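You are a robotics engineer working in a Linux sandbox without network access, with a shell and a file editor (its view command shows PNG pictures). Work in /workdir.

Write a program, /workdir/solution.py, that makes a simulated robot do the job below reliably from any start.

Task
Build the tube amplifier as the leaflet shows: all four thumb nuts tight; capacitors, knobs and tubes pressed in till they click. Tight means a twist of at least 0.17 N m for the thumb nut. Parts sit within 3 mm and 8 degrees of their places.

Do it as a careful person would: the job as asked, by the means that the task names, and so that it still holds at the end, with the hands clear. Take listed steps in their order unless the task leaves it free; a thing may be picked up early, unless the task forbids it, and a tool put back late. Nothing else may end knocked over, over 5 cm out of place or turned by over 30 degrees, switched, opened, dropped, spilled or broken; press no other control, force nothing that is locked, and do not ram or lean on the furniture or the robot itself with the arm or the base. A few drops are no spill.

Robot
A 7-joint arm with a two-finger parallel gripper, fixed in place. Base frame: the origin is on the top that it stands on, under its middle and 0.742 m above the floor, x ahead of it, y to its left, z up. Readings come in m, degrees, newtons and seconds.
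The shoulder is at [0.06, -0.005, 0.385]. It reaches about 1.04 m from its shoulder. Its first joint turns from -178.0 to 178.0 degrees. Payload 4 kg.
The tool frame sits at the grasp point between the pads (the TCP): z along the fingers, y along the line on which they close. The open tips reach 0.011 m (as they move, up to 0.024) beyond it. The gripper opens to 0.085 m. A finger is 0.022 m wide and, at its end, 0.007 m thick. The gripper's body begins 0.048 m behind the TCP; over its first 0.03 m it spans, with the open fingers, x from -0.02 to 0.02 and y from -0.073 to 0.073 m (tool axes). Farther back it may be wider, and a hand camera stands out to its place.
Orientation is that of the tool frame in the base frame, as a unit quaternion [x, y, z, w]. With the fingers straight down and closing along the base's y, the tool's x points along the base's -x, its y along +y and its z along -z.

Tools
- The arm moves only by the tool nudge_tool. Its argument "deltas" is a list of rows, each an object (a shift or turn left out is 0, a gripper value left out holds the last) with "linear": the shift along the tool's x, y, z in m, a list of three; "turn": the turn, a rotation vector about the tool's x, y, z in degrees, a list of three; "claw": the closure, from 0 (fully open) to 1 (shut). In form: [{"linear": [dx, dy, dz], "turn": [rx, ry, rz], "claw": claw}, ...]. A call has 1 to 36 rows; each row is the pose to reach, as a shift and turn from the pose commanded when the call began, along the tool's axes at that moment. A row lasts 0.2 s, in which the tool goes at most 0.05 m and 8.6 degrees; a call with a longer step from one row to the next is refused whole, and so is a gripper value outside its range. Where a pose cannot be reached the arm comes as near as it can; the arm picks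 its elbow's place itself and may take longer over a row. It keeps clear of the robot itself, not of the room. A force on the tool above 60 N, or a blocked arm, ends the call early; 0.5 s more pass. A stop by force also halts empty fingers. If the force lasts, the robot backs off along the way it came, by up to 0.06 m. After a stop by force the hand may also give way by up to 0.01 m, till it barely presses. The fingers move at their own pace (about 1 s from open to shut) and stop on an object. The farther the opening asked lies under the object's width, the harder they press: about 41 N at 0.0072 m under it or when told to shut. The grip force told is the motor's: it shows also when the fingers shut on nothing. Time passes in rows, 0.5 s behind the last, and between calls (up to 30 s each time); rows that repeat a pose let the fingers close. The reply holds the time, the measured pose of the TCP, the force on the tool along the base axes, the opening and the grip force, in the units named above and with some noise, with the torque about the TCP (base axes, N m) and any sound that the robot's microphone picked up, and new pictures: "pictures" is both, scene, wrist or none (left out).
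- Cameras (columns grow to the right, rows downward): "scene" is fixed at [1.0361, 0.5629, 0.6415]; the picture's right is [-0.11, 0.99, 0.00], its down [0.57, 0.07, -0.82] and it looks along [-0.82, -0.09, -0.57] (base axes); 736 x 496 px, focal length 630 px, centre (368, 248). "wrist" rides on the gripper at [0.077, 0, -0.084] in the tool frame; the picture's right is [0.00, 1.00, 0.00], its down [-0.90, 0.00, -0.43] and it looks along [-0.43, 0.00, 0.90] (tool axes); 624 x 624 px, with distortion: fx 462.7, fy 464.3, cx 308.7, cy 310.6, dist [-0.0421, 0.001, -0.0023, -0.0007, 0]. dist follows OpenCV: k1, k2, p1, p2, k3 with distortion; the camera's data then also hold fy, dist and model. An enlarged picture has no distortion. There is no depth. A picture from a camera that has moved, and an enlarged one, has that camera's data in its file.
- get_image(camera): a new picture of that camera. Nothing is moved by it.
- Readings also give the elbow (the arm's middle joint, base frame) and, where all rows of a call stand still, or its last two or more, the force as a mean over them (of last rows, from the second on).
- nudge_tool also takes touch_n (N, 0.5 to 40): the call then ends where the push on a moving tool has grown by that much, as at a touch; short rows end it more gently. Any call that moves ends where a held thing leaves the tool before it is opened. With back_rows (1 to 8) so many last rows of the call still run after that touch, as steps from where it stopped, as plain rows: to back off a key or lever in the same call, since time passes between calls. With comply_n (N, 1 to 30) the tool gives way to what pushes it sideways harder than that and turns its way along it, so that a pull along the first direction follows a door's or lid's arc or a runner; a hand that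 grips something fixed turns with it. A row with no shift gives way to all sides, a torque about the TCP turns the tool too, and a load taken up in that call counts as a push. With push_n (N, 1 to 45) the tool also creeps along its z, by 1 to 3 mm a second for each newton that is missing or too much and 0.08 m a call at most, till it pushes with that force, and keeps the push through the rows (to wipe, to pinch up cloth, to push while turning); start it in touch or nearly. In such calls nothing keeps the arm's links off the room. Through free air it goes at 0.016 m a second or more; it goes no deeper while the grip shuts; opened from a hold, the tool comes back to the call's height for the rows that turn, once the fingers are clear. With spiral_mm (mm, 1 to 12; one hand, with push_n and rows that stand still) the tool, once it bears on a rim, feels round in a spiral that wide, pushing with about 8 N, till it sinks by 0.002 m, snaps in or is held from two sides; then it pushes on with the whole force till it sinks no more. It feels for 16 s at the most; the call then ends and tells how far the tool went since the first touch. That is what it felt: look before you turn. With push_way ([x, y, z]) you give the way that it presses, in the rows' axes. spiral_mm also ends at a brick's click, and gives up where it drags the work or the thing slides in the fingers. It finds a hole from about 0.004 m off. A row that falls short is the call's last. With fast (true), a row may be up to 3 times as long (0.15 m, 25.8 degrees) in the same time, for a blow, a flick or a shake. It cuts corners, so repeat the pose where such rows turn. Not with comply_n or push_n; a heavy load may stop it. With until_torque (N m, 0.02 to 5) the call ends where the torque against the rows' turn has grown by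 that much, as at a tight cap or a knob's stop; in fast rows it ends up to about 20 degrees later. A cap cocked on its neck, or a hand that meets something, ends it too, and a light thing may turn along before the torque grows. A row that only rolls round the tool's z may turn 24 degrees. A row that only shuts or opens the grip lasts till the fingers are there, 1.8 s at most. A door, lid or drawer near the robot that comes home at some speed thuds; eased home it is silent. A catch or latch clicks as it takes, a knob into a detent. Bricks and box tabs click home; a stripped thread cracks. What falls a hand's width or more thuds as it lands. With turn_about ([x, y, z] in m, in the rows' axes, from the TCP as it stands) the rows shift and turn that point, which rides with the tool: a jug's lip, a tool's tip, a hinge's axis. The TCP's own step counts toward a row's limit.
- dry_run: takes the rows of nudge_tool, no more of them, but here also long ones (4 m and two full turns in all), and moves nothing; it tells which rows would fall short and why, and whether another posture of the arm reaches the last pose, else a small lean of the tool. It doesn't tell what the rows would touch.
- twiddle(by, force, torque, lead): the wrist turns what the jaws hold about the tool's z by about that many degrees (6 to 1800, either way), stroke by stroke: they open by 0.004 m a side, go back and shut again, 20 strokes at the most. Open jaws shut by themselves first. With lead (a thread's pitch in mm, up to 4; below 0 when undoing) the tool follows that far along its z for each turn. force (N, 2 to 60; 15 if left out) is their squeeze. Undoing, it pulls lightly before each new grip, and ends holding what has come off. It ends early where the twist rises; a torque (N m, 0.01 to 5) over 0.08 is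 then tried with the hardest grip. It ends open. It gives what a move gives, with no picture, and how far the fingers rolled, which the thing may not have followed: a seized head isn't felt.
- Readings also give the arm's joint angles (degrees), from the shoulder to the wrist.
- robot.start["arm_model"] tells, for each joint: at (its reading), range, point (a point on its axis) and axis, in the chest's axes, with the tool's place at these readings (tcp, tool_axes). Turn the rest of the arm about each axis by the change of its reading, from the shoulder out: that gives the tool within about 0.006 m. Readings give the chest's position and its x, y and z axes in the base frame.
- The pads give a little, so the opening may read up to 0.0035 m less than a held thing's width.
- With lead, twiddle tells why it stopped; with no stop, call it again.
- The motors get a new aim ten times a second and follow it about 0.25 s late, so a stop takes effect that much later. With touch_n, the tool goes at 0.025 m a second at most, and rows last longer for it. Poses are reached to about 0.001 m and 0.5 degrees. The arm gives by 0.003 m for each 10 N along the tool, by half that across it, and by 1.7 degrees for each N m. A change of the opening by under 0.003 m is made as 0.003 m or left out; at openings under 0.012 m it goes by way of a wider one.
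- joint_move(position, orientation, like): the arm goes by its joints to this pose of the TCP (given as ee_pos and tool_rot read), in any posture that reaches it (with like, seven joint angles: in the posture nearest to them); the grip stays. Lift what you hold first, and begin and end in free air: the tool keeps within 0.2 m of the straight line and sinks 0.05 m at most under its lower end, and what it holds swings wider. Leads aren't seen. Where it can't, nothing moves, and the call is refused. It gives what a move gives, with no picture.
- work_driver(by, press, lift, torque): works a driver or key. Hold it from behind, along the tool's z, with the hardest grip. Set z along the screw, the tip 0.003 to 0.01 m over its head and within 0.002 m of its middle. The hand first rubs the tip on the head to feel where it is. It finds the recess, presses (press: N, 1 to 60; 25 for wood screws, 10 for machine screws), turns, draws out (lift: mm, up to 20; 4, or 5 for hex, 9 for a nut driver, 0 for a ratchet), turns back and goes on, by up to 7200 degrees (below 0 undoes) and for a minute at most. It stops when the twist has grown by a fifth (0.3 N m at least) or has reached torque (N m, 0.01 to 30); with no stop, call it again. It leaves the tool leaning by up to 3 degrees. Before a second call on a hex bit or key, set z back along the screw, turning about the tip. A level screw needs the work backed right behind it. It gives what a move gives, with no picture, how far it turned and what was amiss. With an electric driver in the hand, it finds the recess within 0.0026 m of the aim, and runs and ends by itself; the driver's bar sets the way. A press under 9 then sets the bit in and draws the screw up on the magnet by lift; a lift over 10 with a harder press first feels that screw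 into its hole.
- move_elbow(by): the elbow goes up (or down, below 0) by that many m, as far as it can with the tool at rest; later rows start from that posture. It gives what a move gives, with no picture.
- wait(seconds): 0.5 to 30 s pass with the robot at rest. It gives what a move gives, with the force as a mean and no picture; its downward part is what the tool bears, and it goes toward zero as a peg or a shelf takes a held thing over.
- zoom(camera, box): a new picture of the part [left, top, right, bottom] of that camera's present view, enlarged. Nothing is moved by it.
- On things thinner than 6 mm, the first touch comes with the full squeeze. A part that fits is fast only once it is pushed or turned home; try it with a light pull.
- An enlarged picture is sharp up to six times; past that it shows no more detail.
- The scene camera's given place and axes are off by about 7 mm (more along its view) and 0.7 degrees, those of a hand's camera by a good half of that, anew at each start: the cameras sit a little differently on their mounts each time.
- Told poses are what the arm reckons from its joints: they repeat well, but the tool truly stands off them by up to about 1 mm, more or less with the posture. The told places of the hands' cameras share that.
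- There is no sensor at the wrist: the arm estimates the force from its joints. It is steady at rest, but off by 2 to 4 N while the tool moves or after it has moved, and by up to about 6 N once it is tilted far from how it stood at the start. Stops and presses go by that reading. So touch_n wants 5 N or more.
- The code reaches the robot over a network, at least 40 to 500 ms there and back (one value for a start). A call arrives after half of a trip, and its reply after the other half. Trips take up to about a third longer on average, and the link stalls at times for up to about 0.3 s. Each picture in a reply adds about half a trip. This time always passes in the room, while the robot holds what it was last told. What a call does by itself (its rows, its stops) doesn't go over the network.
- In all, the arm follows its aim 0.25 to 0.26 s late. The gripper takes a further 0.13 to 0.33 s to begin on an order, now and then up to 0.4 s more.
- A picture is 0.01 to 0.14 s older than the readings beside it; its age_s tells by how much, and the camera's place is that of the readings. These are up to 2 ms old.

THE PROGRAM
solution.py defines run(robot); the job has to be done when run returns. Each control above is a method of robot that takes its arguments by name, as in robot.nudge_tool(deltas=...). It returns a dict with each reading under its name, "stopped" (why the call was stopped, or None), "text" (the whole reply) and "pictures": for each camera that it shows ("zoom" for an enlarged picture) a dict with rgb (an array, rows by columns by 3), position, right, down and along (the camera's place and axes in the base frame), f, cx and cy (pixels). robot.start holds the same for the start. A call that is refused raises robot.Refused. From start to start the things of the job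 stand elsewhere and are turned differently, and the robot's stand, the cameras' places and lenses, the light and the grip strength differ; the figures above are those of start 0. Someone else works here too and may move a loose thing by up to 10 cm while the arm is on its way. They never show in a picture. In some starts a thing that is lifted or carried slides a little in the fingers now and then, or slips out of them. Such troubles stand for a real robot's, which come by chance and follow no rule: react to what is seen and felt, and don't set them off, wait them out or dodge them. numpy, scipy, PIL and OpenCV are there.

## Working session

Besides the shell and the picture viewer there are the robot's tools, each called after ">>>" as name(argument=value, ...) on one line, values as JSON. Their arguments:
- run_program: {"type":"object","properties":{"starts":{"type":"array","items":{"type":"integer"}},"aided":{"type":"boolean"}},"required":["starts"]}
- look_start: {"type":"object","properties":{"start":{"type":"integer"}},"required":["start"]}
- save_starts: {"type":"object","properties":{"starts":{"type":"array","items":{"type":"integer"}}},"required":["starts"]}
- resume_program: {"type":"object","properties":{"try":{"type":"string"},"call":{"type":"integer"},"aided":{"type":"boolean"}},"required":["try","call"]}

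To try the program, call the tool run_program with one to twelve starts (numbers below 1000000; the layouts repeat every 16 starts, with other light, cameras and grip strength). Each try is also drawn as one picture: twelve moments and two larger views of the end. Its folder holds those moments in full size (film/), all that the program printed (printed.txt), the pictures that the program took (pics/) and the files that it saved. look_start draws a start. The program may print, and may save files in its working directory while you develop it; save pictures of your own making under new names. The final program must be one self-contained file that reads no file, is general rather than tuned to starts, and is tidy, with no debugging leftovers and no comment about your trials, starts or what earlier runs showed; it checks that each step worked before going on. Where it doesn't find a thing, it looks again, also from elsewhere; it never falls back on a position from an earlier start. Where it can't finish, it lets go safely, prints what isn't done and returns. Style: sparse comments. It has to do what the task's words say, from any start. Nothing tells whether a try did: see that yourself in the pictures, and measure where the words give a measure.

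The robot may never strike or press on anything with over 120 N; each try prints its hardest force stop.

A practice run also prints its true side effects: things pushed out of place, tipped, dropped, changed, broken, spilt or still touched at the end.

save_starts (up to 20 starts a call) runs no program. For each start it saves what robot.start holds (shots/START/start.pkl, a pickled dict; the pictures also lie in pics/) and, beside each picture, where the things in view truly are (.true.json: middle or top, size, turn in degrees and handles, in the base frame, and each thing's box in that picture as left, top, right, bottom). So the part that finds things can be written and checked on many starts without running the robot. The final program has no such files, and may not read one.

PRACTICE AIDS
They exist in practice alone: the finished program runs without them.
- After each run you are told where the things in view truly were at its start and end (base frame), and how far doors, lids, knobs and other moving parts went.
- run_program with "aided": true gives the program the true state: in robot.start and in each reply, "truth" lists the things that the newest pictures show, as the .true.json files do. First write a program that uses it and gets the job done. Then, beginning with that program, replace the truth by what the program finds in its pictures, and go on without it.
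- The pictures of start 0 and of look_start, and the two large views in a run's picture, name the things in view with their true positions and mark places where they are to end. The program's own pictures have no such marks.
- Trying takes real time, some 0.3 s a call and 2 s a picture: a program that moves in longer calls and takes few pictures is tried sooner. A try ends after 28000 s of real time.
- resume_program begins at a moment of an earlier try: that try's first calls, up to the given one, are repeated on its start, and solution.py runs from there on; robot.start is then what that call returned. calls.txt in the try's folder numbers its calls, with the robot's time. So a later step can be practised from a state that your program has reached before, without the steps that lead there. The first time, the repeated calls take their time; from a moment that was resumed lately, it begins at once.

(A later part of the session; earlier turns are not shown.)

```bash
cd /workdir; wc -l src/*.py; cat dev/b.sh; cat dev/ed.py; cat src/00_head.py src/05_shapes.py src/10_arm.py
```

```text
    80 src/00_head.py
   146 src/05_shapes.py
   201 src/10_arm.py
    66 src/17_things.py
   154 src/20_vision.py
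    99 src/25_finding.py
    82 src/27_parts.py
   190 src/30_bench.py
   120 src/33_spot.py
   230 src/40_planning.py
   144 src/45_survey.py
   237 src/50_handling.py
   224 src/55_fitting.py
  1973 total
#!/bin/bash
# dev build: b.sh [experiment.py]
cd /workdir; cat src/*.py dev/logger.py $1 dev/tail.py > solution.py; python3 -m py_compile solution.py && python3 -m pyflakes solution.py 2>/dev/null | grep -v "redefinition\|imported but" ; n=$(ls -d runs/* | tail -1 | cut -c6-8); mkdir -p bak; cp solution.py bak/sol_after_$n.py
def sub(p,a,b,n=1):
    import glob
    p=glob.glob('/workdir/src/'+p+'*')[0] if p[0].isdigit() else p
    s=open(p).read(); assert a in s,(p,a); open(p,'w').write(s.replace(a,b) if n==0 else s.replace(a,b,n))
def put(p,text):
    """replace top-level function/class (or method, if text is indented) of the same name; append if new"""
    import glob,re
    p=glob.glob('/workdir/src/'+p+'*')[0]; s=open(p).read(); text=text.strip('\n')
    ind,head=re.match(r'( *)((?:def|class) \w+)',text).groups()
    m=re.search(r'^'+ind+head+r'\b.*?(?=\n\n+ {0,%d}[^ \n]|\n*\Z)'%len(ind),s,re.S|re.M)
    open(p,'w').write(s[:m.start()]+text+s[m.end():] if m else s.rstrip('\n')+('\n\n' if ind else '\n\n\n')+text+'\n\n\n')
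def drop(p,head,ind=''):
    import glob,re
    p=glob.glob('/workdir/src/'+p+'*')[0]; s=open(p).read()
    m=re.search(r'^'+ind+head+r'\b.*?\n\n+(?= {0,%d}[^ \n]|\Z)'%len(ind),s,re.S|re.M); open(p,'w').write(s[:m.start()]+s[m.end():])
"""Builds the tube amplifier. Lengths are in mm, angles in degrees, poses are 4x4 matrices."""
import collections
import contextlib
import copy
import itertools
import re

import cv2
import numpy as np
from scipy import ndimage
from scipy.spatial.transform import Rotation

X, Y, Z = np.eye(3)
DOWN = np.diag([-1.0, 1.0, -1.0])


class Trouble(Exception):
    """A step did not work out and may be tried again."""


def unit(v):
    v = np.asarray(v, float)
    return v / np.maximum(np.linalg.norm(v, axis=-1, keepdims=True), 1e-12)


def norm(v):
    return np.linalg.norm(v, axis=-1)


def wrap(angle):
    return (angle + 180) % 360 - 180


def rot(vector):
    """The matrix of a rotation vector."""
    angle = np.radians(norm(vector))[..., None, None]
    K = np.cross(np.eye(3), unit(vector)[..., None, :])
    return np.eye(3) + np.sin(angle) * K + (1 - np.cos(angle)) * (K @ K)


def rotvec(matrix):
    return Rotation.from_matrix(matrix).as_rotvec(degrees=True)


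def heading(v):
    return np.degrees(np.arctan2(v[..., 1], v[..., 0]))


def angle_between(a, b):
    return np.degrees(np.arccos(np.clip(np.sum(unit(a) * unit(b), axis=-1), -1, 1)))


def swing(a, b):
    """The shortest turn that takes direction a to b, as a rotation vector."""
    axis = np.cross(a, b) + 1e-10 * np.cross(a, [0.6, 0.64, 0.48])
    return unit(axis) * angle_between(a, b)[..., None]


def pose(position=(0, 0, 0), rotation=np.eye(3)):
    T = np.zeros(np.broadcast_shapes(np.shape(position)[:-1], np.shape(rotation)[:-2]) + (4, 4))
    T[..., :3, 3], T[..., :3, :3], T[..., 3, 3] = position, rotation, 1
    return T


def turned(vector):
    return pose(rotation=rot(vector))


def inverse(T):
    return np.linalg.inv(T)


def apply(T, points):
    return np.asarray(points, float) @ T[:3, :3].T + T[:3, 3]


def shifted(T, by):
    return pose(by) @ T


# ---------------------------------------------------------------- shapes

class Solid:
    """A box, or a cylinder along z, by its middle's pose and its half sizes."""

    def __init__(self, T, half, is_round=False):
        self.T, self.half, self.is_round = T, np.array(half, float), is_round

    def distance(self, points):
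        local = np.abs((points - self.T[:3, 3]) @ self.T[:3, :3])
        if self.is_round:
            out = np.stack([np.hypot(local[..., 0], local[..., 1]), local[..., 2]], -1) - self.half[1:]
        else:
            out = local - self.half
        return norm(np.maximum(out, 0)) + np.minimum(out.max(-1), 0)

    def cuts(self, points, eye):
        """Which of the lines from the points to the eye run through the solid."""
        start, end = ((ends - self.T[:3, 3]) @ self.T[:3, :3] for ends in np.broadcast_arrays(points, eye))
        ray, half = end - start + 1e-9, self.half - 0.35
        middle, span = -start / ray, half / np.abs(ray)
        if self.is_round:
            flat = norm(ray[:, None, :2])
            middle[:, :2] = -np.sum(start * ray * [1, 1, 0], axis=1, keepdims=True) / flat ** 2
            span[:, :2] = np.sqrt(np.maximum(half[0] ** 2 - norm((start + middle * ray)[:, None, :2]) ** 2, 0)) / flat
        return np.maximum((middle - span).max(1), 1 / norm(ray)) < np.minimum((middle + span).min(1), 1)

    def corners(self, grow=0.0):
        return apply(self.T, np.array(list(itertools.product((-1, 1), repeat=3))) * (self.half + grow))

    def skin(self, step=12.0):
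        """Points all over the solid."""
        local = np.array(list(itertools.product(*(np.linspace(-1, 1, 2 * int(h / step + 1) + 1) for h in self.half))))
        local = local[np.abs(local).max(1) > 0.99]
        if self.is_round:
            local[:, :2] /= np.maximum(norm(local[:, :2]), 1)[:, None]
        return apply(self.T, local * self.half)


def block(x, y, length, width, low, high):
    return Solid(pose([x, y, (low + high) / 2]), [length / 2, width / 2, (high - low) / 2])


def post(x, y, radius, low, high):
    return Solid(pose([x, y, (low + high) / 2]), [radius, radius, (high - low) / 2], True)


def placed(solids, T):
    return [Solid(T @ solid.T, solid.half, solid.is_round) for solid in solids]


def as_spheres(points):
    return np.pad(points, [(0, 0), (0, 1)])


def hidden(points, eye, solids):
    return np.any([norm(points - eye) < 0, *(solid.cuts(points, eye) for solid in solids)], axis=0)


def clearance(poses, spheres, solids, enough=20.0):
    """How far a body of spheres stays from the solids at each pose, up to enough."""
    centres = poses[:, None, :3, 3] + spheres[:, :3] @ np.swapaxes(poses[:, :3, :3], 1, 2)
    cells = np.unique(np.floor(spheres[:, :3] / 60 + [0.5, 0, 0.5]), axis=0, return_inverse=True)[1].ravel()
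    groups = [np.flatnonzero(cells == cell) for cell in range(cells.max() + 1)]
    middles = np.stack([centres[:, group].mean(1) for group in groups], 1)
    sizes = [(norm(spheres[group, :3] - spheres[group, :3].mean(0)) + spheres[group, 3]).max() for group in groups]
    least = np.full(len(poses), float(enough))
    for solid in solids:
        near = solid.distance(middles) - sizes < least[:, None]
        for k in np.flatnonzero(near.any(0)):
            gaps = solid.distance(centres[np.ix_(near[:, k], groups[k])]) - spheres[groups[k], 3]
            least[near[:, k]] = np.minimum(least[near[:, k]], gaps.min(-1))
    return least


def rim(x, y, radius, z, outward=1, count=None):
    """A level circle as points, tangents and the normals of the wall that it bounds."""
    turn = np.linspace(0, 2 * np.pi, count or int(12 + 3 * radius), endpoint=False)
    out = np.stack([np.cos(turn), np.sin(turn), 0 * turn], -1)
    return [x, y, z] + radius * out, np.cross(Z, out), outward * out


def border(x, y, length, width, z, step=4.0):
    """The same for a level rectangle, without its corners."""
    sides = []
    for out, half, span in ((X, length, width), (-X, length, width), (Y, width, length), (-Y, width, length)):
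        along = np.cross(Z, out)
        points = [x, y, z] + out * half / 2 + np.arange(4 - span / 2, span / 2 - 3, step)[:, None] * along
        sides.append((points, 0 * points + along, 0 * points + out))
    return tuple(np.concatenate(column) for column in zip(*sides))


class Shape:
    """What a thing fills and the edges that it shows. It is held by the last of its solids.

    tops bound a face that looks up; brinks count only where their wall is turned away from the eye.
    """

    def __init__(self, name, solids, tops=(), brinks=()):
        self.name, self.handle = name, solids[-1]
        self.solids, self.opaque, self.tops, self.brinks = solids, solids, tops, brinks
        self.skin = np.concatenate([solid.skin() for solid in solids])

    def outline(self, eye):
        found = [edge[:2] for edge in self.tops]
        for points, tangents, walls in self.brinks:
            keep = np.sum(unit(eye - points) * walls, axis=-1) < 0.03
            found.append((points[keep], tangents[keep]))
        return tuple(np.concatenate(column) for column in zip(*found))


class Round(Shape):
    """A turned part by its profile of (radius, z, sharp) from the foot up. Its colour shows best at z = core."""

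    def __init__(self, name, profile, solids, core=0.0):
        super().__init__(name, solids)
        self.profile, self.core, self.opaque = np.array(profile, float), core, []
        self.radius, self.half = self.profile[:, :2].max(0)

    def depth(self, axis):
        """How far below its middle the part reaches with its axis in that direction."""
        return np.max(self.profile[:, 0] * norm(axis[..., None, :2]) - self.profile[:, 1] * axis[..., 2:], axis=-1)

    def outline(self, eye, step=1.0):
        radii, heights, sharp = self.profile.T
        toward, span = np.radians(heading(eye)), max(norm(eye[:2]), 1e-6)
        normals = unit(np.diff(self.profile[:, :2], axis=0))[:, ::-1] * [1, -1]
        bias = normals[:, 1] * (eye[2] - heights[1:]) - normals[:, 0] * radii[1:]
        found = []
        for k in range(1, len(radii) - 1):
            points, tangents, out = rim(0, 0, radii[k], heights[k], count=int(6.3 * radii[k] / step) + 4)
            below, above = normals[k - 1:k + 1, :1] * (out @ eye) + bias[k - 1:k + 1, None] > 0
            keep = below | above if sharp[k] else below ^ above
            found.append((points[keep], tangents[keep]))
        for k in np.flatnonzero(np.abs(bias) < np.abs(normals[:, 0]) * span):
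            for turn in toward + np.array([-1, 1]) * np.arccos(-bias[k] / (normals[k, 0] * span)):
                a, b = np.c_[np.outer(radii[k:k + 2], [np.cos(turn), np.sin(turn)]), heights[k:k + 2]]
                count = round(norm(np.cross(b - a, unit(eye))) / step)
                points = a + (np.arange(count)[:, None] + 0.5) * (b - a) / max(count, 1)
                found.append((points, 0 * points + unit(b - a)))
        points, tangents = (np.concatenate(column) for column in zip(*found))
        way = points[:, None] + unit(eye - points)[:, None] * np.array([1, 2, 4, 7, 12, 20, 32])[:, None]
        keep = np.all(norm(way[..., :2]) > np.interp(way[..., 2], heights, radii) - 0.3, axis=1)
        return points[keep], tangents[keep]


# ---------------------------------------------------------------- the arm

LENS = pose([77.3, 0.7, -84.0], rot(-25.47 * Y) @ rot(90 * Z))
OPEN = 85.3
GIVE = np.array([0.2, 0.2, 0.5])  # mm per N
JOINT_SPAN = np.array([[-55, -20, -70, 10, -120, -113, -166], [99, 116, 70, 144, 120, 113, 166]])
PASSING_SPAN = JOINT_SPAN + [[-25, -10, -20, 0, -25, 0, 0], [0, 0, 20, 0, 25, 0, 0]]


def tip_reach(gap):
    """How far the finger tips stand beyond the TCP at this opening."""
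    return np.sqrt(57.5 ** 2 - (gap / 2 - 5.7) ** 2) - 33.2


def hand_spheres(gap):
    """The hand as spheres (x, y, z, radius) in the tool frame."""
    half, tip = gap / 2, tip_reach(gap)
    found = [(x, half + y, tip - z, 0) for x in np.linspace(-11, 11, 5) for y in (0, 7.5)
             for z in ((0, 2, 4, 6.5, 9, 11.5, 15, 19, 24, 30) if abs(x) > 10 else (0, 4, 9, 15, 22, 30))]
    links = [((-4, 4), (half + 10, tip - 9.5), (half + 10, tip - 36), 3.5, 5),
             ((-7, 0, 7), (half + 8, tip - 44), (half + 25.5, tip - 51), 7, 3),
             ((-13, 0, 13), (half + 7.5, tip - 44), (13, -77), 6.5, 6),
             ((-6, 6), (half + 25.5, tip - 51), (56 + half / 6, -63 - half / 1.8), 8, 6),
             ((0,), (0, -70), (24, -78), 22, 2),
             ((0,), (0, -125), (0, -150), 42, 2),
             ((0,), (0, -190), (0, -310), 48, 4),
             ((80,), (0, -98), (0, -98), 21, 1),
             ((52,), (0, -114), (0, -114), 12, 1),
             ((-41,), (0, -94), (20, -94), 16, 2),
             ((-41,), (0, -110), (20, -110), 16, 2),
             ((57,), (0, -151), (28, -151), 23, 2)]
    for xs, first, last, radius, count in links:
        found += [(x, y, z, radius) for x in xs for y, z in np.linspace(first, last, count)]
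    return np.unique(np.concatenate([found, np.multiply(found, [1, -1, 1, 1])]), axis=0)


def hand_blinds(gap):
    """The parts of the hand that stand in its camera's view, in the tool frame."""
    half, tip = gap / 2, tip_reach(gap)
    found = [block(0, 0, 44, 90, -95, -54)]
    for side in (-1, 1):
        found += [block(0, side * (half + 3.75), 22, 7.5, tip - 38, tip),
                  block(0, side * (half + 7), 16, 14, tip - 38, tip - 5),
                  block(0, side * (half + 17), 39, 34, -90, tip - 37)]
    return found


def pad_edges(gap):
    """Points and tangents of the pads' edges that the hand's camera sees, in the tool frame."""
    lines = [((11, 1.55, -4), (11, 1.55, -35), 16), ((11, 6.65, -4), (11, 6.65, -35), 16),
             ((11, 2.3, -37), (11, 6, -37), 6), ((-11, 0.05, -4), (-11, 0.05, -35), 16), ((-8, 0.25, 0), (8, 0.25, 0), 10)]
    points = np.concatenate([np.linspace(*line) for line in lines]) + [0, gap / 2, tip_reach(gap)]
    tangents = np.concatenate([[unit(np.subtract(b, a))] * count for a, b, count in lines])
    return tuple(np.concatenate([one, one * [1, -1, 1]]) for one in (points, tangents))


def mast_room(q):
    """How much room the elbow has beside the head of the mast on the robot's own stand."""
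    turn, lean = np.radians(q[..., 0]), np.radians(q[..., 1])
    upper = np.stack([np.sin(lean) * np.cos(turn), np.sin(lean) * np.sin(turn), np.cos(lean)], -1)
    return norm(420 * upper - [-50, 180, 450]) - 120


def strain(q):
    """How awkward joint angles are; 100 or more where they are not to be used."""
    outside = np.any((q < JOINT_SPAN[0]) | (q > JOINT_SPAN[1]), axis=-1) | (mast_room(q) < 5)
    return (100 * outside + (q[..., 2] / 60) ** 2 + (q[..., 4] / 60) ** 2 + (q[..., 6] / 130) ** 4
            + (np.maximum(26 - q[..., 3], 0) / 10) ** 2 + (np.maximum(q[..., 3] - 130, 0) / 8) ** 2)


class Arm:
    def __init__(self, robot):
        self.robot = robot
        model, chest = robot.start["arm_model"], 1000 * np.array(robot.start["chest position"])
        self.pivots, self.axes, self.zero = 1000 * np.array(model["point"]) + chest, unit(model["axis"]), model["at"]
        self.tool = pose(1000 * np.array(model["tcp"]) + chest, np.transpose(model["tool_axes"]))
        self.shoulder = np.r_[self.pivots[0, :2], self.pivots[1, 2]]
        self.upper, self.fore, self.hand = norm(np.diff([*self.pivots[1::2], self.tool[:3, 3]], axis=0))
        self.clicked = False
        self.read(robot.start)
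        self.aim = self.pose

    def read(self, reply):
        self.reply = reply
        self.pose = pose(1000 * np.array(reply["ee_pos"]), Rotation.from_quat(reply["tool_rot"]).as_matrix())
        self.joints = np.array(reply["joint angles"])
        self.force = np.array(reply["ft_force"])
        self.gap = min(1000 * reply["finger_gap"], OPEN)
        for sound in re.findall("snap|click|pop", reply.get("heard", "")):
            self.clicked = sound != "pop"
        return reply

    def links(self, q):
        """The tool's pose and the joints' pivots and axes at these joint angles."""
        turns = pose(self.pivots) @ turned(self.axes * (q - self.zero)[:, None]) @ pose(-self.pivots)
        frames = np.array(list(itertools.accumulate(turns, np.matmul)))
        pivots, axes = (np.einsum("nij,nj->ni", frames[:, :3, :3], v) for v in (self.pivots, self.axes))
        return frames[-1] @ self.tool, pivots + frames[:, :3, 3], axes

    def track(self, q, poses):
        """The joint angles that the arm will take as it follows the poses from q."""
        found = []
        for goal in poses:
            for _ in range(2):
                T, pivots, axes = self.links(q)
                J = np.r_[np.cross(axes, T[:3, 3] - pivots).T / 1000, axes.T]
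                miss = np.r_[np.degrees((goal - T)[:3, 3] / 1000), rotvec(goal[:3, :3] @ T[:3, :3].T)]
                q = q + J.T @ np.linalg.solve(J @ J.T + 1e-5 * np.eye(6), miss)
            found.append(q)
        return np.array(found)

    def keeps_clear(self, postures, solids):
        """Whether elbow and forearm keep off the solids and the mast, or at least get no nearer than at first."""
        pivots = np.array([self.links(q)[1] for q in postures])
        forearm, radii = np.linspace(pivots[:, 3], pivots[:, 5], 7, axis=1), np.array([85] * 5 + [65, 45])
        room = np.min([(solid.distance(forearm) - radii).min(1) for solid in solids if solid not in STAND], axis=0)
        return all(gaps.min() > min(gaps[0], 0) - 2 for gaps in (room, mast_room(postures)))

    def posture(self, poses):
        """The least awkward joint angles for these poses."""
        R, wrist = poses[..., None, :3, :3], self.wrist(poses)[..., None, :]
        q1 = np.minimum(heading(wrist) + np.arange(-36, 37, 12), JOINT_SPAN[1, 0] - 6)
        ahead = np.sum(wrist * rot(q1[..., None] * Z)[..., 0], axis=-1)
        near = (norm(wrist) ** 2 + self.upper ** 2 - self.fore ** 2) / (2 * self.upper * np.hypot(ahead, wrist[..., 2]))
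        q2 = np.degrees(np.arctan2(ahead, wrist[..., 2]) - np.arccos(np.clip(near, -1, 1)))
        upper = rot(q1[..., None] * Z) @ rot(q2[..., None] * Y)
        fore = np.sum(upper * wrist[..., None], axis=-2) - self.upper * Z
        q3, q4 = -heading(fore), np.where(near < 1, angle_between(fore, Z), 0)
        M = np.swapaxes(upper @ rot(-q3[..., None] * Z) @ rot(q4[..., None] * Y), -1, -2) @ R * [-1, -1, 1]
        side = np.where(M[..., 0, 2:] < 0, -1, 1)
        q5, q6 = -heading(side * M[..., 2]), side[..., 0] * angle_between(M[..., 2], Z)
        q = np.stack([q1, q2, q3, q4, q5, q6, -heading(side * M[..., 2, :] * [-1, 1, 1])], -1)
        return np.take_along_axis(q, strain(q).argmin(-1)[..., None, None], -2)[..., 0, :]

    def wrist(self, T):
        """Where the wrist is, from the shoulder."""
        return T[..., :3, 3] - self.hand * T[..., :3, 2] - self.shoulder

    def within_reach(self, poses):
        return poses[norm(self.wrist(poses)) < self.upper + self.fore - 2]

    def raised(self, T, height, sideways):
        """T lifted to at least that height, and drawn sideways toward the middle of the arm's reach."""
        out = self.wrist(T) * [1, 1, 0]
        aside = sideways * np.sign(480 - norm(out))[..., None] * unit(out)
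        return shifted(T, np.maximum(height - T[..., 2:3, 3], 0) * Z + aside)

    def twist(self, T):
        """A pose as bearing of the wrist, lean of the tool and its roll from 'camera outward'."""
        bearing = heading(self.wrist(T))
        lean = swing(-Z, T[..., :3, 2])
        return bearing, lean, wrap(heading((rot(-lean) @ T[..., :3, :3])[..., 0]) - bearing)

    def line(self, start, goal, step=40.0, turn=8.0):
        """Poses on the straight way to goal that roll the way round which the last joint allows."""
        (b0, lean0, roll0), (b1, lean1, roll1) = self.twist(start), self.twist(goal)
        spin = wrap(b1 - b0) + roll1 - roll0
        if abs(wrap(spin)) < 20:
            spin = wrap(spin)
        shift = goal[:3, 3] - start[:3, 3]
        level = rot(-lean0) @ start[:3, :3]
        for count in itertools.count(max(1, int(np.ceil(max(norm(shift) / step, abs(spin) / turn))))):
            s = np.arange(count + 1)[:, None] / count
            R = rot(lean0 + s * (lean1 - lean0)) @ rot(s * spin * Z) @ level
            if norm(rotvec(np.swapaxes(R[:-1], 1, 2) @ R[1:])).max() <= turn + 0.1:
                return pose(start[:3, 3] + s * shift, R)[1:]

    def rows(self, poses, gaps=()):
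        rows = [{"linear": (T[:3, 3] / 1000).tolist(), "turn": rotvec(T[:3, :3]).tolist()}
                for T in inverse(self.aim) @ np.array(poses)]
        for row, gap in zip(rows, gaps):
            if gap is not None:
                row["claw"] = float(np.clip(1 - gap / OPEN, 0, 1))
        return rows

    def follow(self, poses, gap=None, **options):
        """Runs through the poses, with one opening or one for each; returns why the arm stopped early, or None."""
        gaps = gap if isinstance(gap, list) else [gap] * len(poses)
        for first in range(0, len(poses), 36):
            part = poses[first:first + 36]
            reply = self.read(self.robot.nudge_tool(deltas=self.rows(part, gaps[first:]), **options))
            stopped = reply["stopped"] or ("out of reach" if "out of reach" in reply["text"] else None)
            self.aim = self.pose if stopped or "push_n" in options or "comply_n" in options else part[-1]
            if stopped:
                return stopped
        return None

    def leave_mast(self):
        if mast_room(self.joints) < 15:
            q = self.joints - [25, 0, 0, 0, 0, 0, 0]
            with contextlib.suppress(self.robot.Refused):
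                self.by_joints(self.links(q)[0], q)

    def by_joints(self, goal, like):
        self.read(self.robot.joint_move(position=(goal[:3, 3] / 1000).tolist(),
                                        orientation=Rotation.from_matrix(goal[:3, :3]).as_quat().tolist(),
                                        like=like.tolist()))
        self.aim = self.pose if self.reply["stopped"] else goal
        return self.reply["stopped"]
```

```bash
cd /workdir; cat src/17_things.py src/20_vision.py src/25_finding.py
```

```text
# ---------------------------------------------------------------- the things

STUDS = [(-88, 46), (88, 46), (88, -46), (-88, -46)]
SOCKETS = [(55, 16), (-55, 16)]
RINGS = [(21, 43), (-21, 43)]
SHAFTS = [(45, -36), (0, -36), (-45, -36)]
PEGS = [(x, -75) for x in (-335, -285, -235, -185)]
HOLES = [(185, 115), (255, 115)]
TABLE_TOP = -9.0

STAND = [block(15, 45, 214, 344, 66, 102), post(-45, 160, 38, 100, 900), post(0, 0, 118, -10, 70),
         post(60, 0, 50, 100, 440)]
TABLE = block(0, -50, 1800, 1400, -60, TABLE_TOP)
OVER_TABLE = block(0, -37, 1200, 795, -20, 300)
MAT = Shape("mat", [block(0, 0, 840, 320, -40, 0)], tops=[border(0, 0, 840, 320, 0, 8)])
LEAFLET = Solid(pose([0, 166, TABLE_TOP], rot(-31 * X)) @ pose([0, 5, 152]), [211, 5, 155])
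HOLDER = block(220, 115, 120, 40, -5, 13)
PILLAR = block(-530, 230, 160, 160, -10, 2000)
SCREENS = [LEAFLET, block(0, 270, 424, 200, -20, -7), PILLAR]
FITTINGS = [*SCREENS, block(0, 320, 360, 70, -9, 190), HOLDER, *[post(x, y, 2.5, 0, 12) for x, y in PEGS]]

PLINTH = Shape("plinth", [block(0, 0, 240, 150, 0, 24), *[post(x, y, 3, 24, 74) for x, y in STUDS]],
               brinks=[border(0, 0, 239.4, 149.4, 23)])
BOARD = Shape("circuit board",
              [block(0, 0, 200, 115, 0, 2),
               *[post(x, y, 14.5, 2, 36) for x, y in SOCKETS], *[post(x, y, 11.8, 2, 7.2) for x, y in RINGS],
               *[block(x, y, 16, 16, 2, 19) for x, y in SHAFTS], *[post(x, y, 4, 19, 46) for x, y in SHAFTS],
               block(0, 2.5, 26, 30, 2, 25)],
              tops=[*[rim(x, y, r, 36) for x, y in SOCKETS for r in (14.5, 10)],
                    *[rim(x, y, r, 7.4) for x, y in RINGS for r in (11.85, 9.4)]],
              brinks=[border(0, 0, 200, 115, 2), *[rim(x, y, 3.75, 2.3, -1) for x, y in STUDS]])
PLATE = Shape("cover plate", [block(0, 0, 200, 115, 0, 3), block(0, 16, 46, 46, 3, 37)],
              brinks=[border(0, 0, 200, 115, 3), *[rim(x, y, r, 3, -1) for r, spots in
                                                   ((3.7, STUDS), (6, SHAFTS), (16, SOCKETS)) for x, y in spots]])

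SPACER = Round("spacer", [(0, -14, 0), (3.6, -14, 1), (6.5, -14, 1), (6.5, 14, 1), (3.6, 14, 1), (0, 14, 0)],
               [post(0, 0, 6.5, -14, 14)])
CAPACITOR = Round("capacitor", [(0, -11, 0), (8, -11, 0), (9, -10, 0), (9, 9.8, 0), (8.5, 10.6, 0), (7, 11, 1),
                                (0, 11, 0)], [post(0, 0, 9, -11, 11)])
NUT = Round("thumb nut", [(0, -6, 0), (3.3, -6, 1), (11.4, -6, 0), (12.1, -5, 0), (12.1, 5, 0), (11.4, 6, 1),
                          (3.3, 6, 1), (0, 6, 0)], [post(0, 0, 12.3, -6, 6)])
KNOB = Round("knob", [(0, -8.5, 0), (10.4, -8.5, 1), (11.3, -7.5, 0), (11.3, 7.5, 0), (10.5, 8.5, 1), (0, 8.5, 0)],
             [post(0, 0, 11.4, -8.5, 8.5)])
TUBE = Round("tube", [(0, -35, 0), (9, -34, 0), (9, -25.2, 0), (14, -25.2, 1), (14, -10.9, 1), (12.5, -10.7, 0),
                      (12.5, 24, 0), (10.8, 29.6, 0), (6.3, 33.9, 0), (0, 35.4, 0)],
             [post(0, 0, 9.5, -35, -25), post(0, 0, 14, -25, -11), post(0, 0, 11, 25, 35), post(0, 0, 12.5, -11, 25)],
             core=-18)
COUNTS = {CAPACITOR: 2, NUT: 4, KNOB: 3, TUBE: 2, SPACER: 4}

STUD = Round("stud", [(0, -11.6, 0), (3, -11.6, 1), (3, -1.5, 0), (2, 0, 1), (0, 0, 0)], [post(0, 0, 3, -11.6, 0)])
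SHAFT = Round("shaft", [(0, -11, 0), (3, -11, 0), (3, -1, 0), (2, 0, 1), (0, 0, 0)], [post(0, 0, 3, -11, 0)])
RING = Shape("ring", [post(0, 0, 11.8, -5, 0)], tops=[rim(0, 0, 11.85, 0), rim(0, 0, 9.4, 0)])
SOCKET = Shape("socket", [post(0, 0, 14.5, -4, 0)], tops=[rim(0, 0, 14.5, 0), rim(0, 0, 10, 0)])

# A part goes to each spot of the plinth, at the height home, over a mark whose top is at the height top.
# It slides on till it is at most slack short of home; the hand may lean by up to steepest.
Step = collections.namedtuple("Step", "shape spots home mark top slack steepest")
STEPS = [Step(BOARD, [(0, 0)], 31, STUD, 74, 2, 35),
         Step(CAPACITOR, RINGS, 45, RING, 38.4, 2.8, 45),
         Step(SPACER, STUDS, 47.4, STUD, 74, 2, 45),
         Step(PLATE, [(0, 0)], 61.6, STUD, 74, 2, 35),
         Step(NUT, STUDS, 70.6, STUD, 74, 7.8, 0),
         Step(KNOB, SHAFTS, 75, SHAFT, 77, 3.5, 35),
         Step(TUBE, SOCKETS, 92, SOCKET, 67, 6, 60)]


# ---------------------------------------------------------------- seeing

class View:
    """One picture. mount corrects the place and the lens that its camera is told to have."""

    def __init__(self, picture, mount):
        self.rgb = np.asarray(picture["rgb"], np.uint8)
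        self.focal = np.array([picture["f"], picture.get("fy", picture["f"])], float)
        self.centre = np.array([picture["cx"], picture["cy"]]) - 0.5
        axes = Rotation.from_matrix(np.array([picture[key] for key in ("right", "down", "along")]).T)
        self.told = pose(1000 * np.array(picture["position"]), axes.as_matrix())
        self.clear = np.ones(self.rgb.shape[:2], np.uint8)
        self.blurred = {}
        self.remount(mount)

    def remount(self, mount):
        self.pose = self.told @ mount
        self.eye, self.back = self.pose[:3, 3], inverse(self.pose)

    def pixels(self, local):
        return local[..., :2] / np.maximum(local[..., 2:], 1) * self.focal + self.centre

    def project(self, points):
        return self.pixels(apply(self.back, points))

    def on_plane(self, pixels, height):
        flat = (np.asarray(pixels, float) - self.centre) / self.focal
        ray = flat @ self.pose[:3, :2].T + self.pose[:3, 2]
        return self.eye + ray * (height - self.eye[2]) / ray[..., 2:]

    def scale(self, point):
        """Pixels per mm at that point."""
        return self.focal[0] / max((point - self.eye) @ self.pose[:3, 2], 1)

    def soft(self, sigma):
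        if sigma not in self.blurred:
            self.blurred[sigma] = cv2.GaussianBlur(self.rgb.astype(np.float32), (0, 0), sigma)
        return self.blurred[sigma]

    def shows(self, pixels):
        return sample(self.clear, pixels, cv2.INTER_NEAREST, cv2.BORDER_CONSTANT) > 0

    def cover(self, corners):
        """Marks what lies behind a convex body as not seen."""
        corners = corners[(corners - self.eye) @ self.pose[:3, 2] > 0]
        if len(corners):
            hull = cv2.convexHull(np.clip(self.project(corners), -3e4, 3e4).astype(np.int32))
            cv2.fillConvexPoly(self.clear, hull, 0)

    def without(self, solids):
        view = copy.copy(self)
        view.clear = self.clear.copy()
        for solid in solids:
            view.cover(solid.skin(solid.half[0] / 2))
        view.clear = cv2.erode(view.clear, np.ones((5, 5)))
        return view


def sample(image, pixels, how=cv2.INTER_LINEAR, border=cv2.BORDER_REPLICATE):
    flat = np.asarray(pixels, np.float32).reshape(-1, 2)
    padded = np.zeros((len(flat) // 256 + 1, 256, 2), np.float32)
    padded.reshape(-1, 2)[:len(flat)] = np.clip(flat, -3e4, 3e4)
    values = cv2.remap(image, padded, None, how, borderMode=border)
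    return values.reshape(-1, *image.shape[2:])[:len(flat)].reshape(np.shape(pixels)[:-1] + image.shape[2:])


def edge_offsets(view, pixels, normals, reach):
    """How far along each normal the clearest edge within reach lies, in pixels, and its contrast."""
    sigma = 0.7 if reach < 12 else 1.5
    steps = np.linspace(-1.2, 1.2, 49) * reach
    along = normals[:, ::-1] * [1, -1]
    spots = pixels[:, None] + steps[:, None] * normals[:, None]
    profile = sum(sample(view.soft(sigma), spots + k * sigma * along[:, None]) for k in (-2, 0, 2)) / 3
    step = steps[1] - steps[0]
    slope = norm(ndimage.gaussian_filter1d(profile, max(0.6 / step, 0.7), axis=1, order=1, mode="nearest")) / step
    inner = slope[:, 1:-1]
    peaks = np.where((inner >= slope[:, :-2]) & (inner > slope[:, 2:]), inner, 0)
    best = np.argmax(np.sqrt(peaks) * np.exp(-0.7 * (steps[1:-1] / reach) ** 2), axis=1)
    rows = np.arange(len(best))
    before, top, after = slope[rows, best], slope[rows, best + 1], slope[rows, best + 2]
    between = np.clip(0.5 * (before - after) / np.minimum(before - 2 * top + after, -1e-6), -0.5, 0.5)
    return steps[best + 1] + between * step, peaks[rows, best]


def seen_outline(view, shape, T, others=()):
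    """The points of the shape's outline, with their tangents, that the view shows if it stands at T."""
    points, tangents = shape.outline(apply(inverse(T), view.eye))
    world = apply(T, points)
    keep = view.shows(view.project(world))
    keep[keep] = ~hidden(world[keep], view.eye, placed(shape.opaque, T) + list(others))
    return points[keep], tangents[keep]


def fit_edges(sights, spread, reaches):
    """Finds the numbers x that lay outlines on the pictures' edges.

    A sight is (view, points, tangents, locate), where locate(x) takes the points to the camera's frame.
    spread is how far x may be from zero, reaches how far to look for an edge (mm) in each round.
    Returns x and the share of the points that lie on an edge.
    """
    spread = np.maximum(spread, 1e-4)
    x = np.zeros(len(spread))
    sights = [sight for sight in sights if len(sight[1])]
    if not sights:
        return x, 0.0
    for reach in reaches:
        slopes, misses, contrasts, widths = [], [], [], []
        for view, points, tangents, locate in sights:
            local = apply(locate(x), points)
            pixels = view.pixels(local)
            normals = unit(view.pixels(apply(locate(x), points + 0.1 * tangents)) - pixels)[:, ::-1] * [1, -1]
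            width = max(reach * view.focal[0] / np.median(local[:, 2]), 2.0)
            miss, contrast = edge_offsets(view, pixels, normals, width)
            moved = [view.pixels(apply(locate(x + 0.01 * e), points)) for e in np.eye(len(x))]
            slopes.append(np.sum((moved - pixels) * normals, axis=-1).T / 0.01)
            misses.append(miss)
            contrasts.append(contrast)
            widths.append(np.full(len(miss), width))
        J, miss, contrast, width = map(np.concatenate, (slopes, misses, contrasts, widths))
        trust = contrast ** 2 / (contrast ** 2 + 9) / (0.5 * width) ** 2
        change = 0 * x
        for tight in (1, 0.6, 0.4, 0.25, 0.2, 0.2):
            weight = trust / (1 + ((miss - J @ change) / (tight * width)) ** 2) ** 2
            change = np.linalg.solve(J.T * weight @ J + np.diag(spread ** -2), J.T @ (weight * miss) - x / spread ** 2)
        x = x + change
    return x, np.mean((np.abs(miss - J @ change) < 0.4 * width) & (contrast > 1.5))


def nudged(T, x, axes=np.eye(3)):
    """T shifted by x[:3] and turned about its own origin by x[3:], both along the given axes."""
    return pose(T[:3, 3] + axes @ x[:3], rot(axes @ x[3:6]) @ T[:3, :3])


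def fit_pose(views, shape, T, spread, reaches, others=(), axes=np.eye(3)):
    """Refines the pose of a shape; returns it with the share of its outline that was found."""
    sights = [(view, *seen_outline(view, shape, T, others),
               lambda x, back=view.back: back @ nudged(T, x, axes)) for view in views]
    x, share = fit_edges(sights, spread, reaches)
    return nudged(T, x, axes), share


def search_pose(views, shape, T, spread, starts, others, axes=np.eye(3)):
    """The best fit from T or, where that is poor, from T nudged by each of the starts; and how good it is."""
    fits = []
    for start in [np.zeros(6), *starts]:
        fit, _ = fit_pose(views, shape, nudged(T, np.asarray(start), axes), spread, [2.5, 1.5], others, axes)
        fit, rough = fit_pose(views, shape, fit, spread, [1.5], others, axes)
        fit, fine = fit_pose(views, shape, fit, spread, [1, 0.7, 0.4], others, axes)
        fits.append((fit, (rough + fine) / 2))
        if rough + fine > 1.68:
            break
    return max(fits, key=lambda one: one[1] - 0.01 * norm(apply(one[0], shape.skin) - apply(T, shape.skin)).mean())


# ---------------------------------------------------------------- finding

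def tones(rgb):
    """Redness, blueness and lightness, as logarithms."""
    red, green, blue = np.moveaxis(np.log(np.asarray(rgb, np.float32) + 8), -1, 0)
    return red - green, blue - green, (red + green + blue) / 3


def blue_sheet(view):
    """The larger blue patches, each filled out to its convex hull."""
    red, blue, _ = tones(view.soft(1.5))
    mask = ((red < -0.2) & (blue - red > 0.15)) * view.clear
    filled = np.zeros(mask.shape, np.float32)
    for contour in cv2.findContours(cv2.morphologyEx(mask, cv2.MORPH_OPEN, np.ones((3, 3))),
                                    cv2.RETR_EXTERNAL, cv2.CHAIN_APPROX_SIMPLE)[0]:
        if cv2.contourArea(contour) > 400:
            cv2.fillConvexPoly(filled, cv2.convexHull(contour), 1)
    return filled


class Palette:
    """Judges colours against those of the mat and the table, so that the light does not matter."""

    def __init__(self, views, mat):
        colours = []
        for points in (grid(400, 150, 10), grid(400, 60, 10) + [0, -240, TABLE_TOP]):
            spots = [view.project(apply(mat, points)) for view in views]
            seen = [sample(view.rgb, pixels[view.shows(pixels)]) for view, pixels in zip(views, spots)]
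            colours.append(np.transpose(tones(np.concatenate(seen))))
        coolness = colours[0] @ [-1, 1, 0]
        self.mat, self.table = np.median(colours[0][coolness > 0.15], axis=0), np.median(colours[1], axis=0)

    def likeness(self, shape, rgb):
        """How well colours suit that thing, from 0 to 1."""
        red, blue, light = tones(rgb)
        (mat_red, mat_blue, mat_light), (wood_red, wood_blue, wood_light) = self.mat, self.table
        cool = (blue - red - wood_blue + wood_red) / (mat_blue - mat_red - wood_blue + wood_red)
        margins = {
            BOARD: lambda: (mat_blue - blue - 0.25, mat_red - red + 0.15),
            PLINTH: lambda: (0.2 - cool, red - wood_red - 0.03, wood_light - light - 0.35),
            PLATE: lambda: (cool - 0.17, 0.8 - cool, red - mat_red - 0.12, wood_red - red + 0.05),
            CAPACITOR: lambda: (blue - mat_blue - 0.27, cool - 1.25),
            SPACER: lambda: (wood_blue - blue - 0.45, 0.5 * (wood_blue - blue) - red + wood_red),
            NUT: lambda: (mat_light - light - 0.55, cool + 0.4, 1.15 - cool),
            KNOB: lambda: (2 * (cool - 0.13), 0.75 - cool, light - mat_light - 0.25),
            TUBE: lambda: (red - wood_red + 0.08, wood_light - light - 0.7, red - wood_red + 0.2 * (blue - wood_blue) + 0.05),
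        }[shape]()
        return np.clip(0.5 + 5 * np.min(margins, axis=0), 0, 1).astype(np.float32)


def grid(half_x, half_y, step):
    x, y = np.meshgrid(*(np.arange(-(half // step), half // step + 1) * step for half in (half_x, half_y)))
    return np.stack([x, y, 0 * x], -1)


def find_rectangle(views, masks, size, frame, half, within=(), blank=0.0):
    """The level rectangle near the frame that the views' masks fill best: its pose and the share filled.

    blank is how much a part of it that no view shows counts against it.
    """
    step = size[1] / 45
    points = apply(frame, grid(half, half, step))
    seen = np.array([view.shows(view.project(points)) for view in views])
    votes = np.array([sample(mask, view.project(points)) for view, mask in zip(views, masks)])
    mask = (votes * seen).sum(0) > 0.55 * seen.sum(0)
    for solid in within:
        mask &= solid.distance(points) < 0
    layers = np.dstack([mask, ~mask & seen.any(0)]).astype(np.float32)
    middle = len(mask) // 2
    inner = np.round(np.array(size) / step / 2 - 0.5).astype(int) * 2 + 1
    found = []
    for angle in range(-90, 90, 2):
        level = cv2.warpAffine(layers, cv2.getRotationMatrix2D((middle, middle), angle, 1), mask.shape)
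        inside, whole = (cv2.boxFilter(level, -1, tuple(box.tolist()), normalize=False, borderType=cv2.BORDER_CONSTANT)
                         for box in (inner, inner + 10))
        score = inside @ [blank + 1, blank - 1] + (whole - inside) @ [-1, 0.3]
        row, column = np.unravel_index(score.argmax(), score.shape)
        found.append((score.max(), angle, column - middle, row - middle, inside[row, column, 0] / inner.prod()))
    _, angle, x, y, share = max(found)
    return frame @ turned(angle * Z) @ pose([x * step, y * step, 0]), share


def tilt_rectangle(views, masks, size, T):
    """The pose near T, at any height and tilt, at which a rectangle best bounds what the views' masks mark."""
    edge, _, out = border(0, 0, *size, 0, 12)
    masks = [cv2.GaussianBlur(mask, (0, 0), 3) for mask in masks]
    draw = np.random.default_rng(0).multivariate_normal
    middle, spread = np.zeros(6), np.diag([20, 20, 30, 18, 18, 15]) ** 2
    for reach in np.geomspace(20, 4, 14):
        x = draw(middle, spread, 1500)
        turns = np.swapaxes(rot(x[:, 3:]) @ T[:3, :3], 1, 2)
        inner, outer = (T[:3, 3] + x[:, None, :3] + (edge + way * out) @ turns for way in (-reach, reach))
        scores = sum((sample(mask, view.project(inner)) - sample(mask, view.project(outer)))
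                     * view.shows(view.project(outer)) for view, mask in zip(views, masks))
        best = x[np.argsort(-scores.sum(1))[:120]]
        middle, spread = best.mean(0), 1.5 * np.cov(best.T)
    return nudged(T, middle)
```

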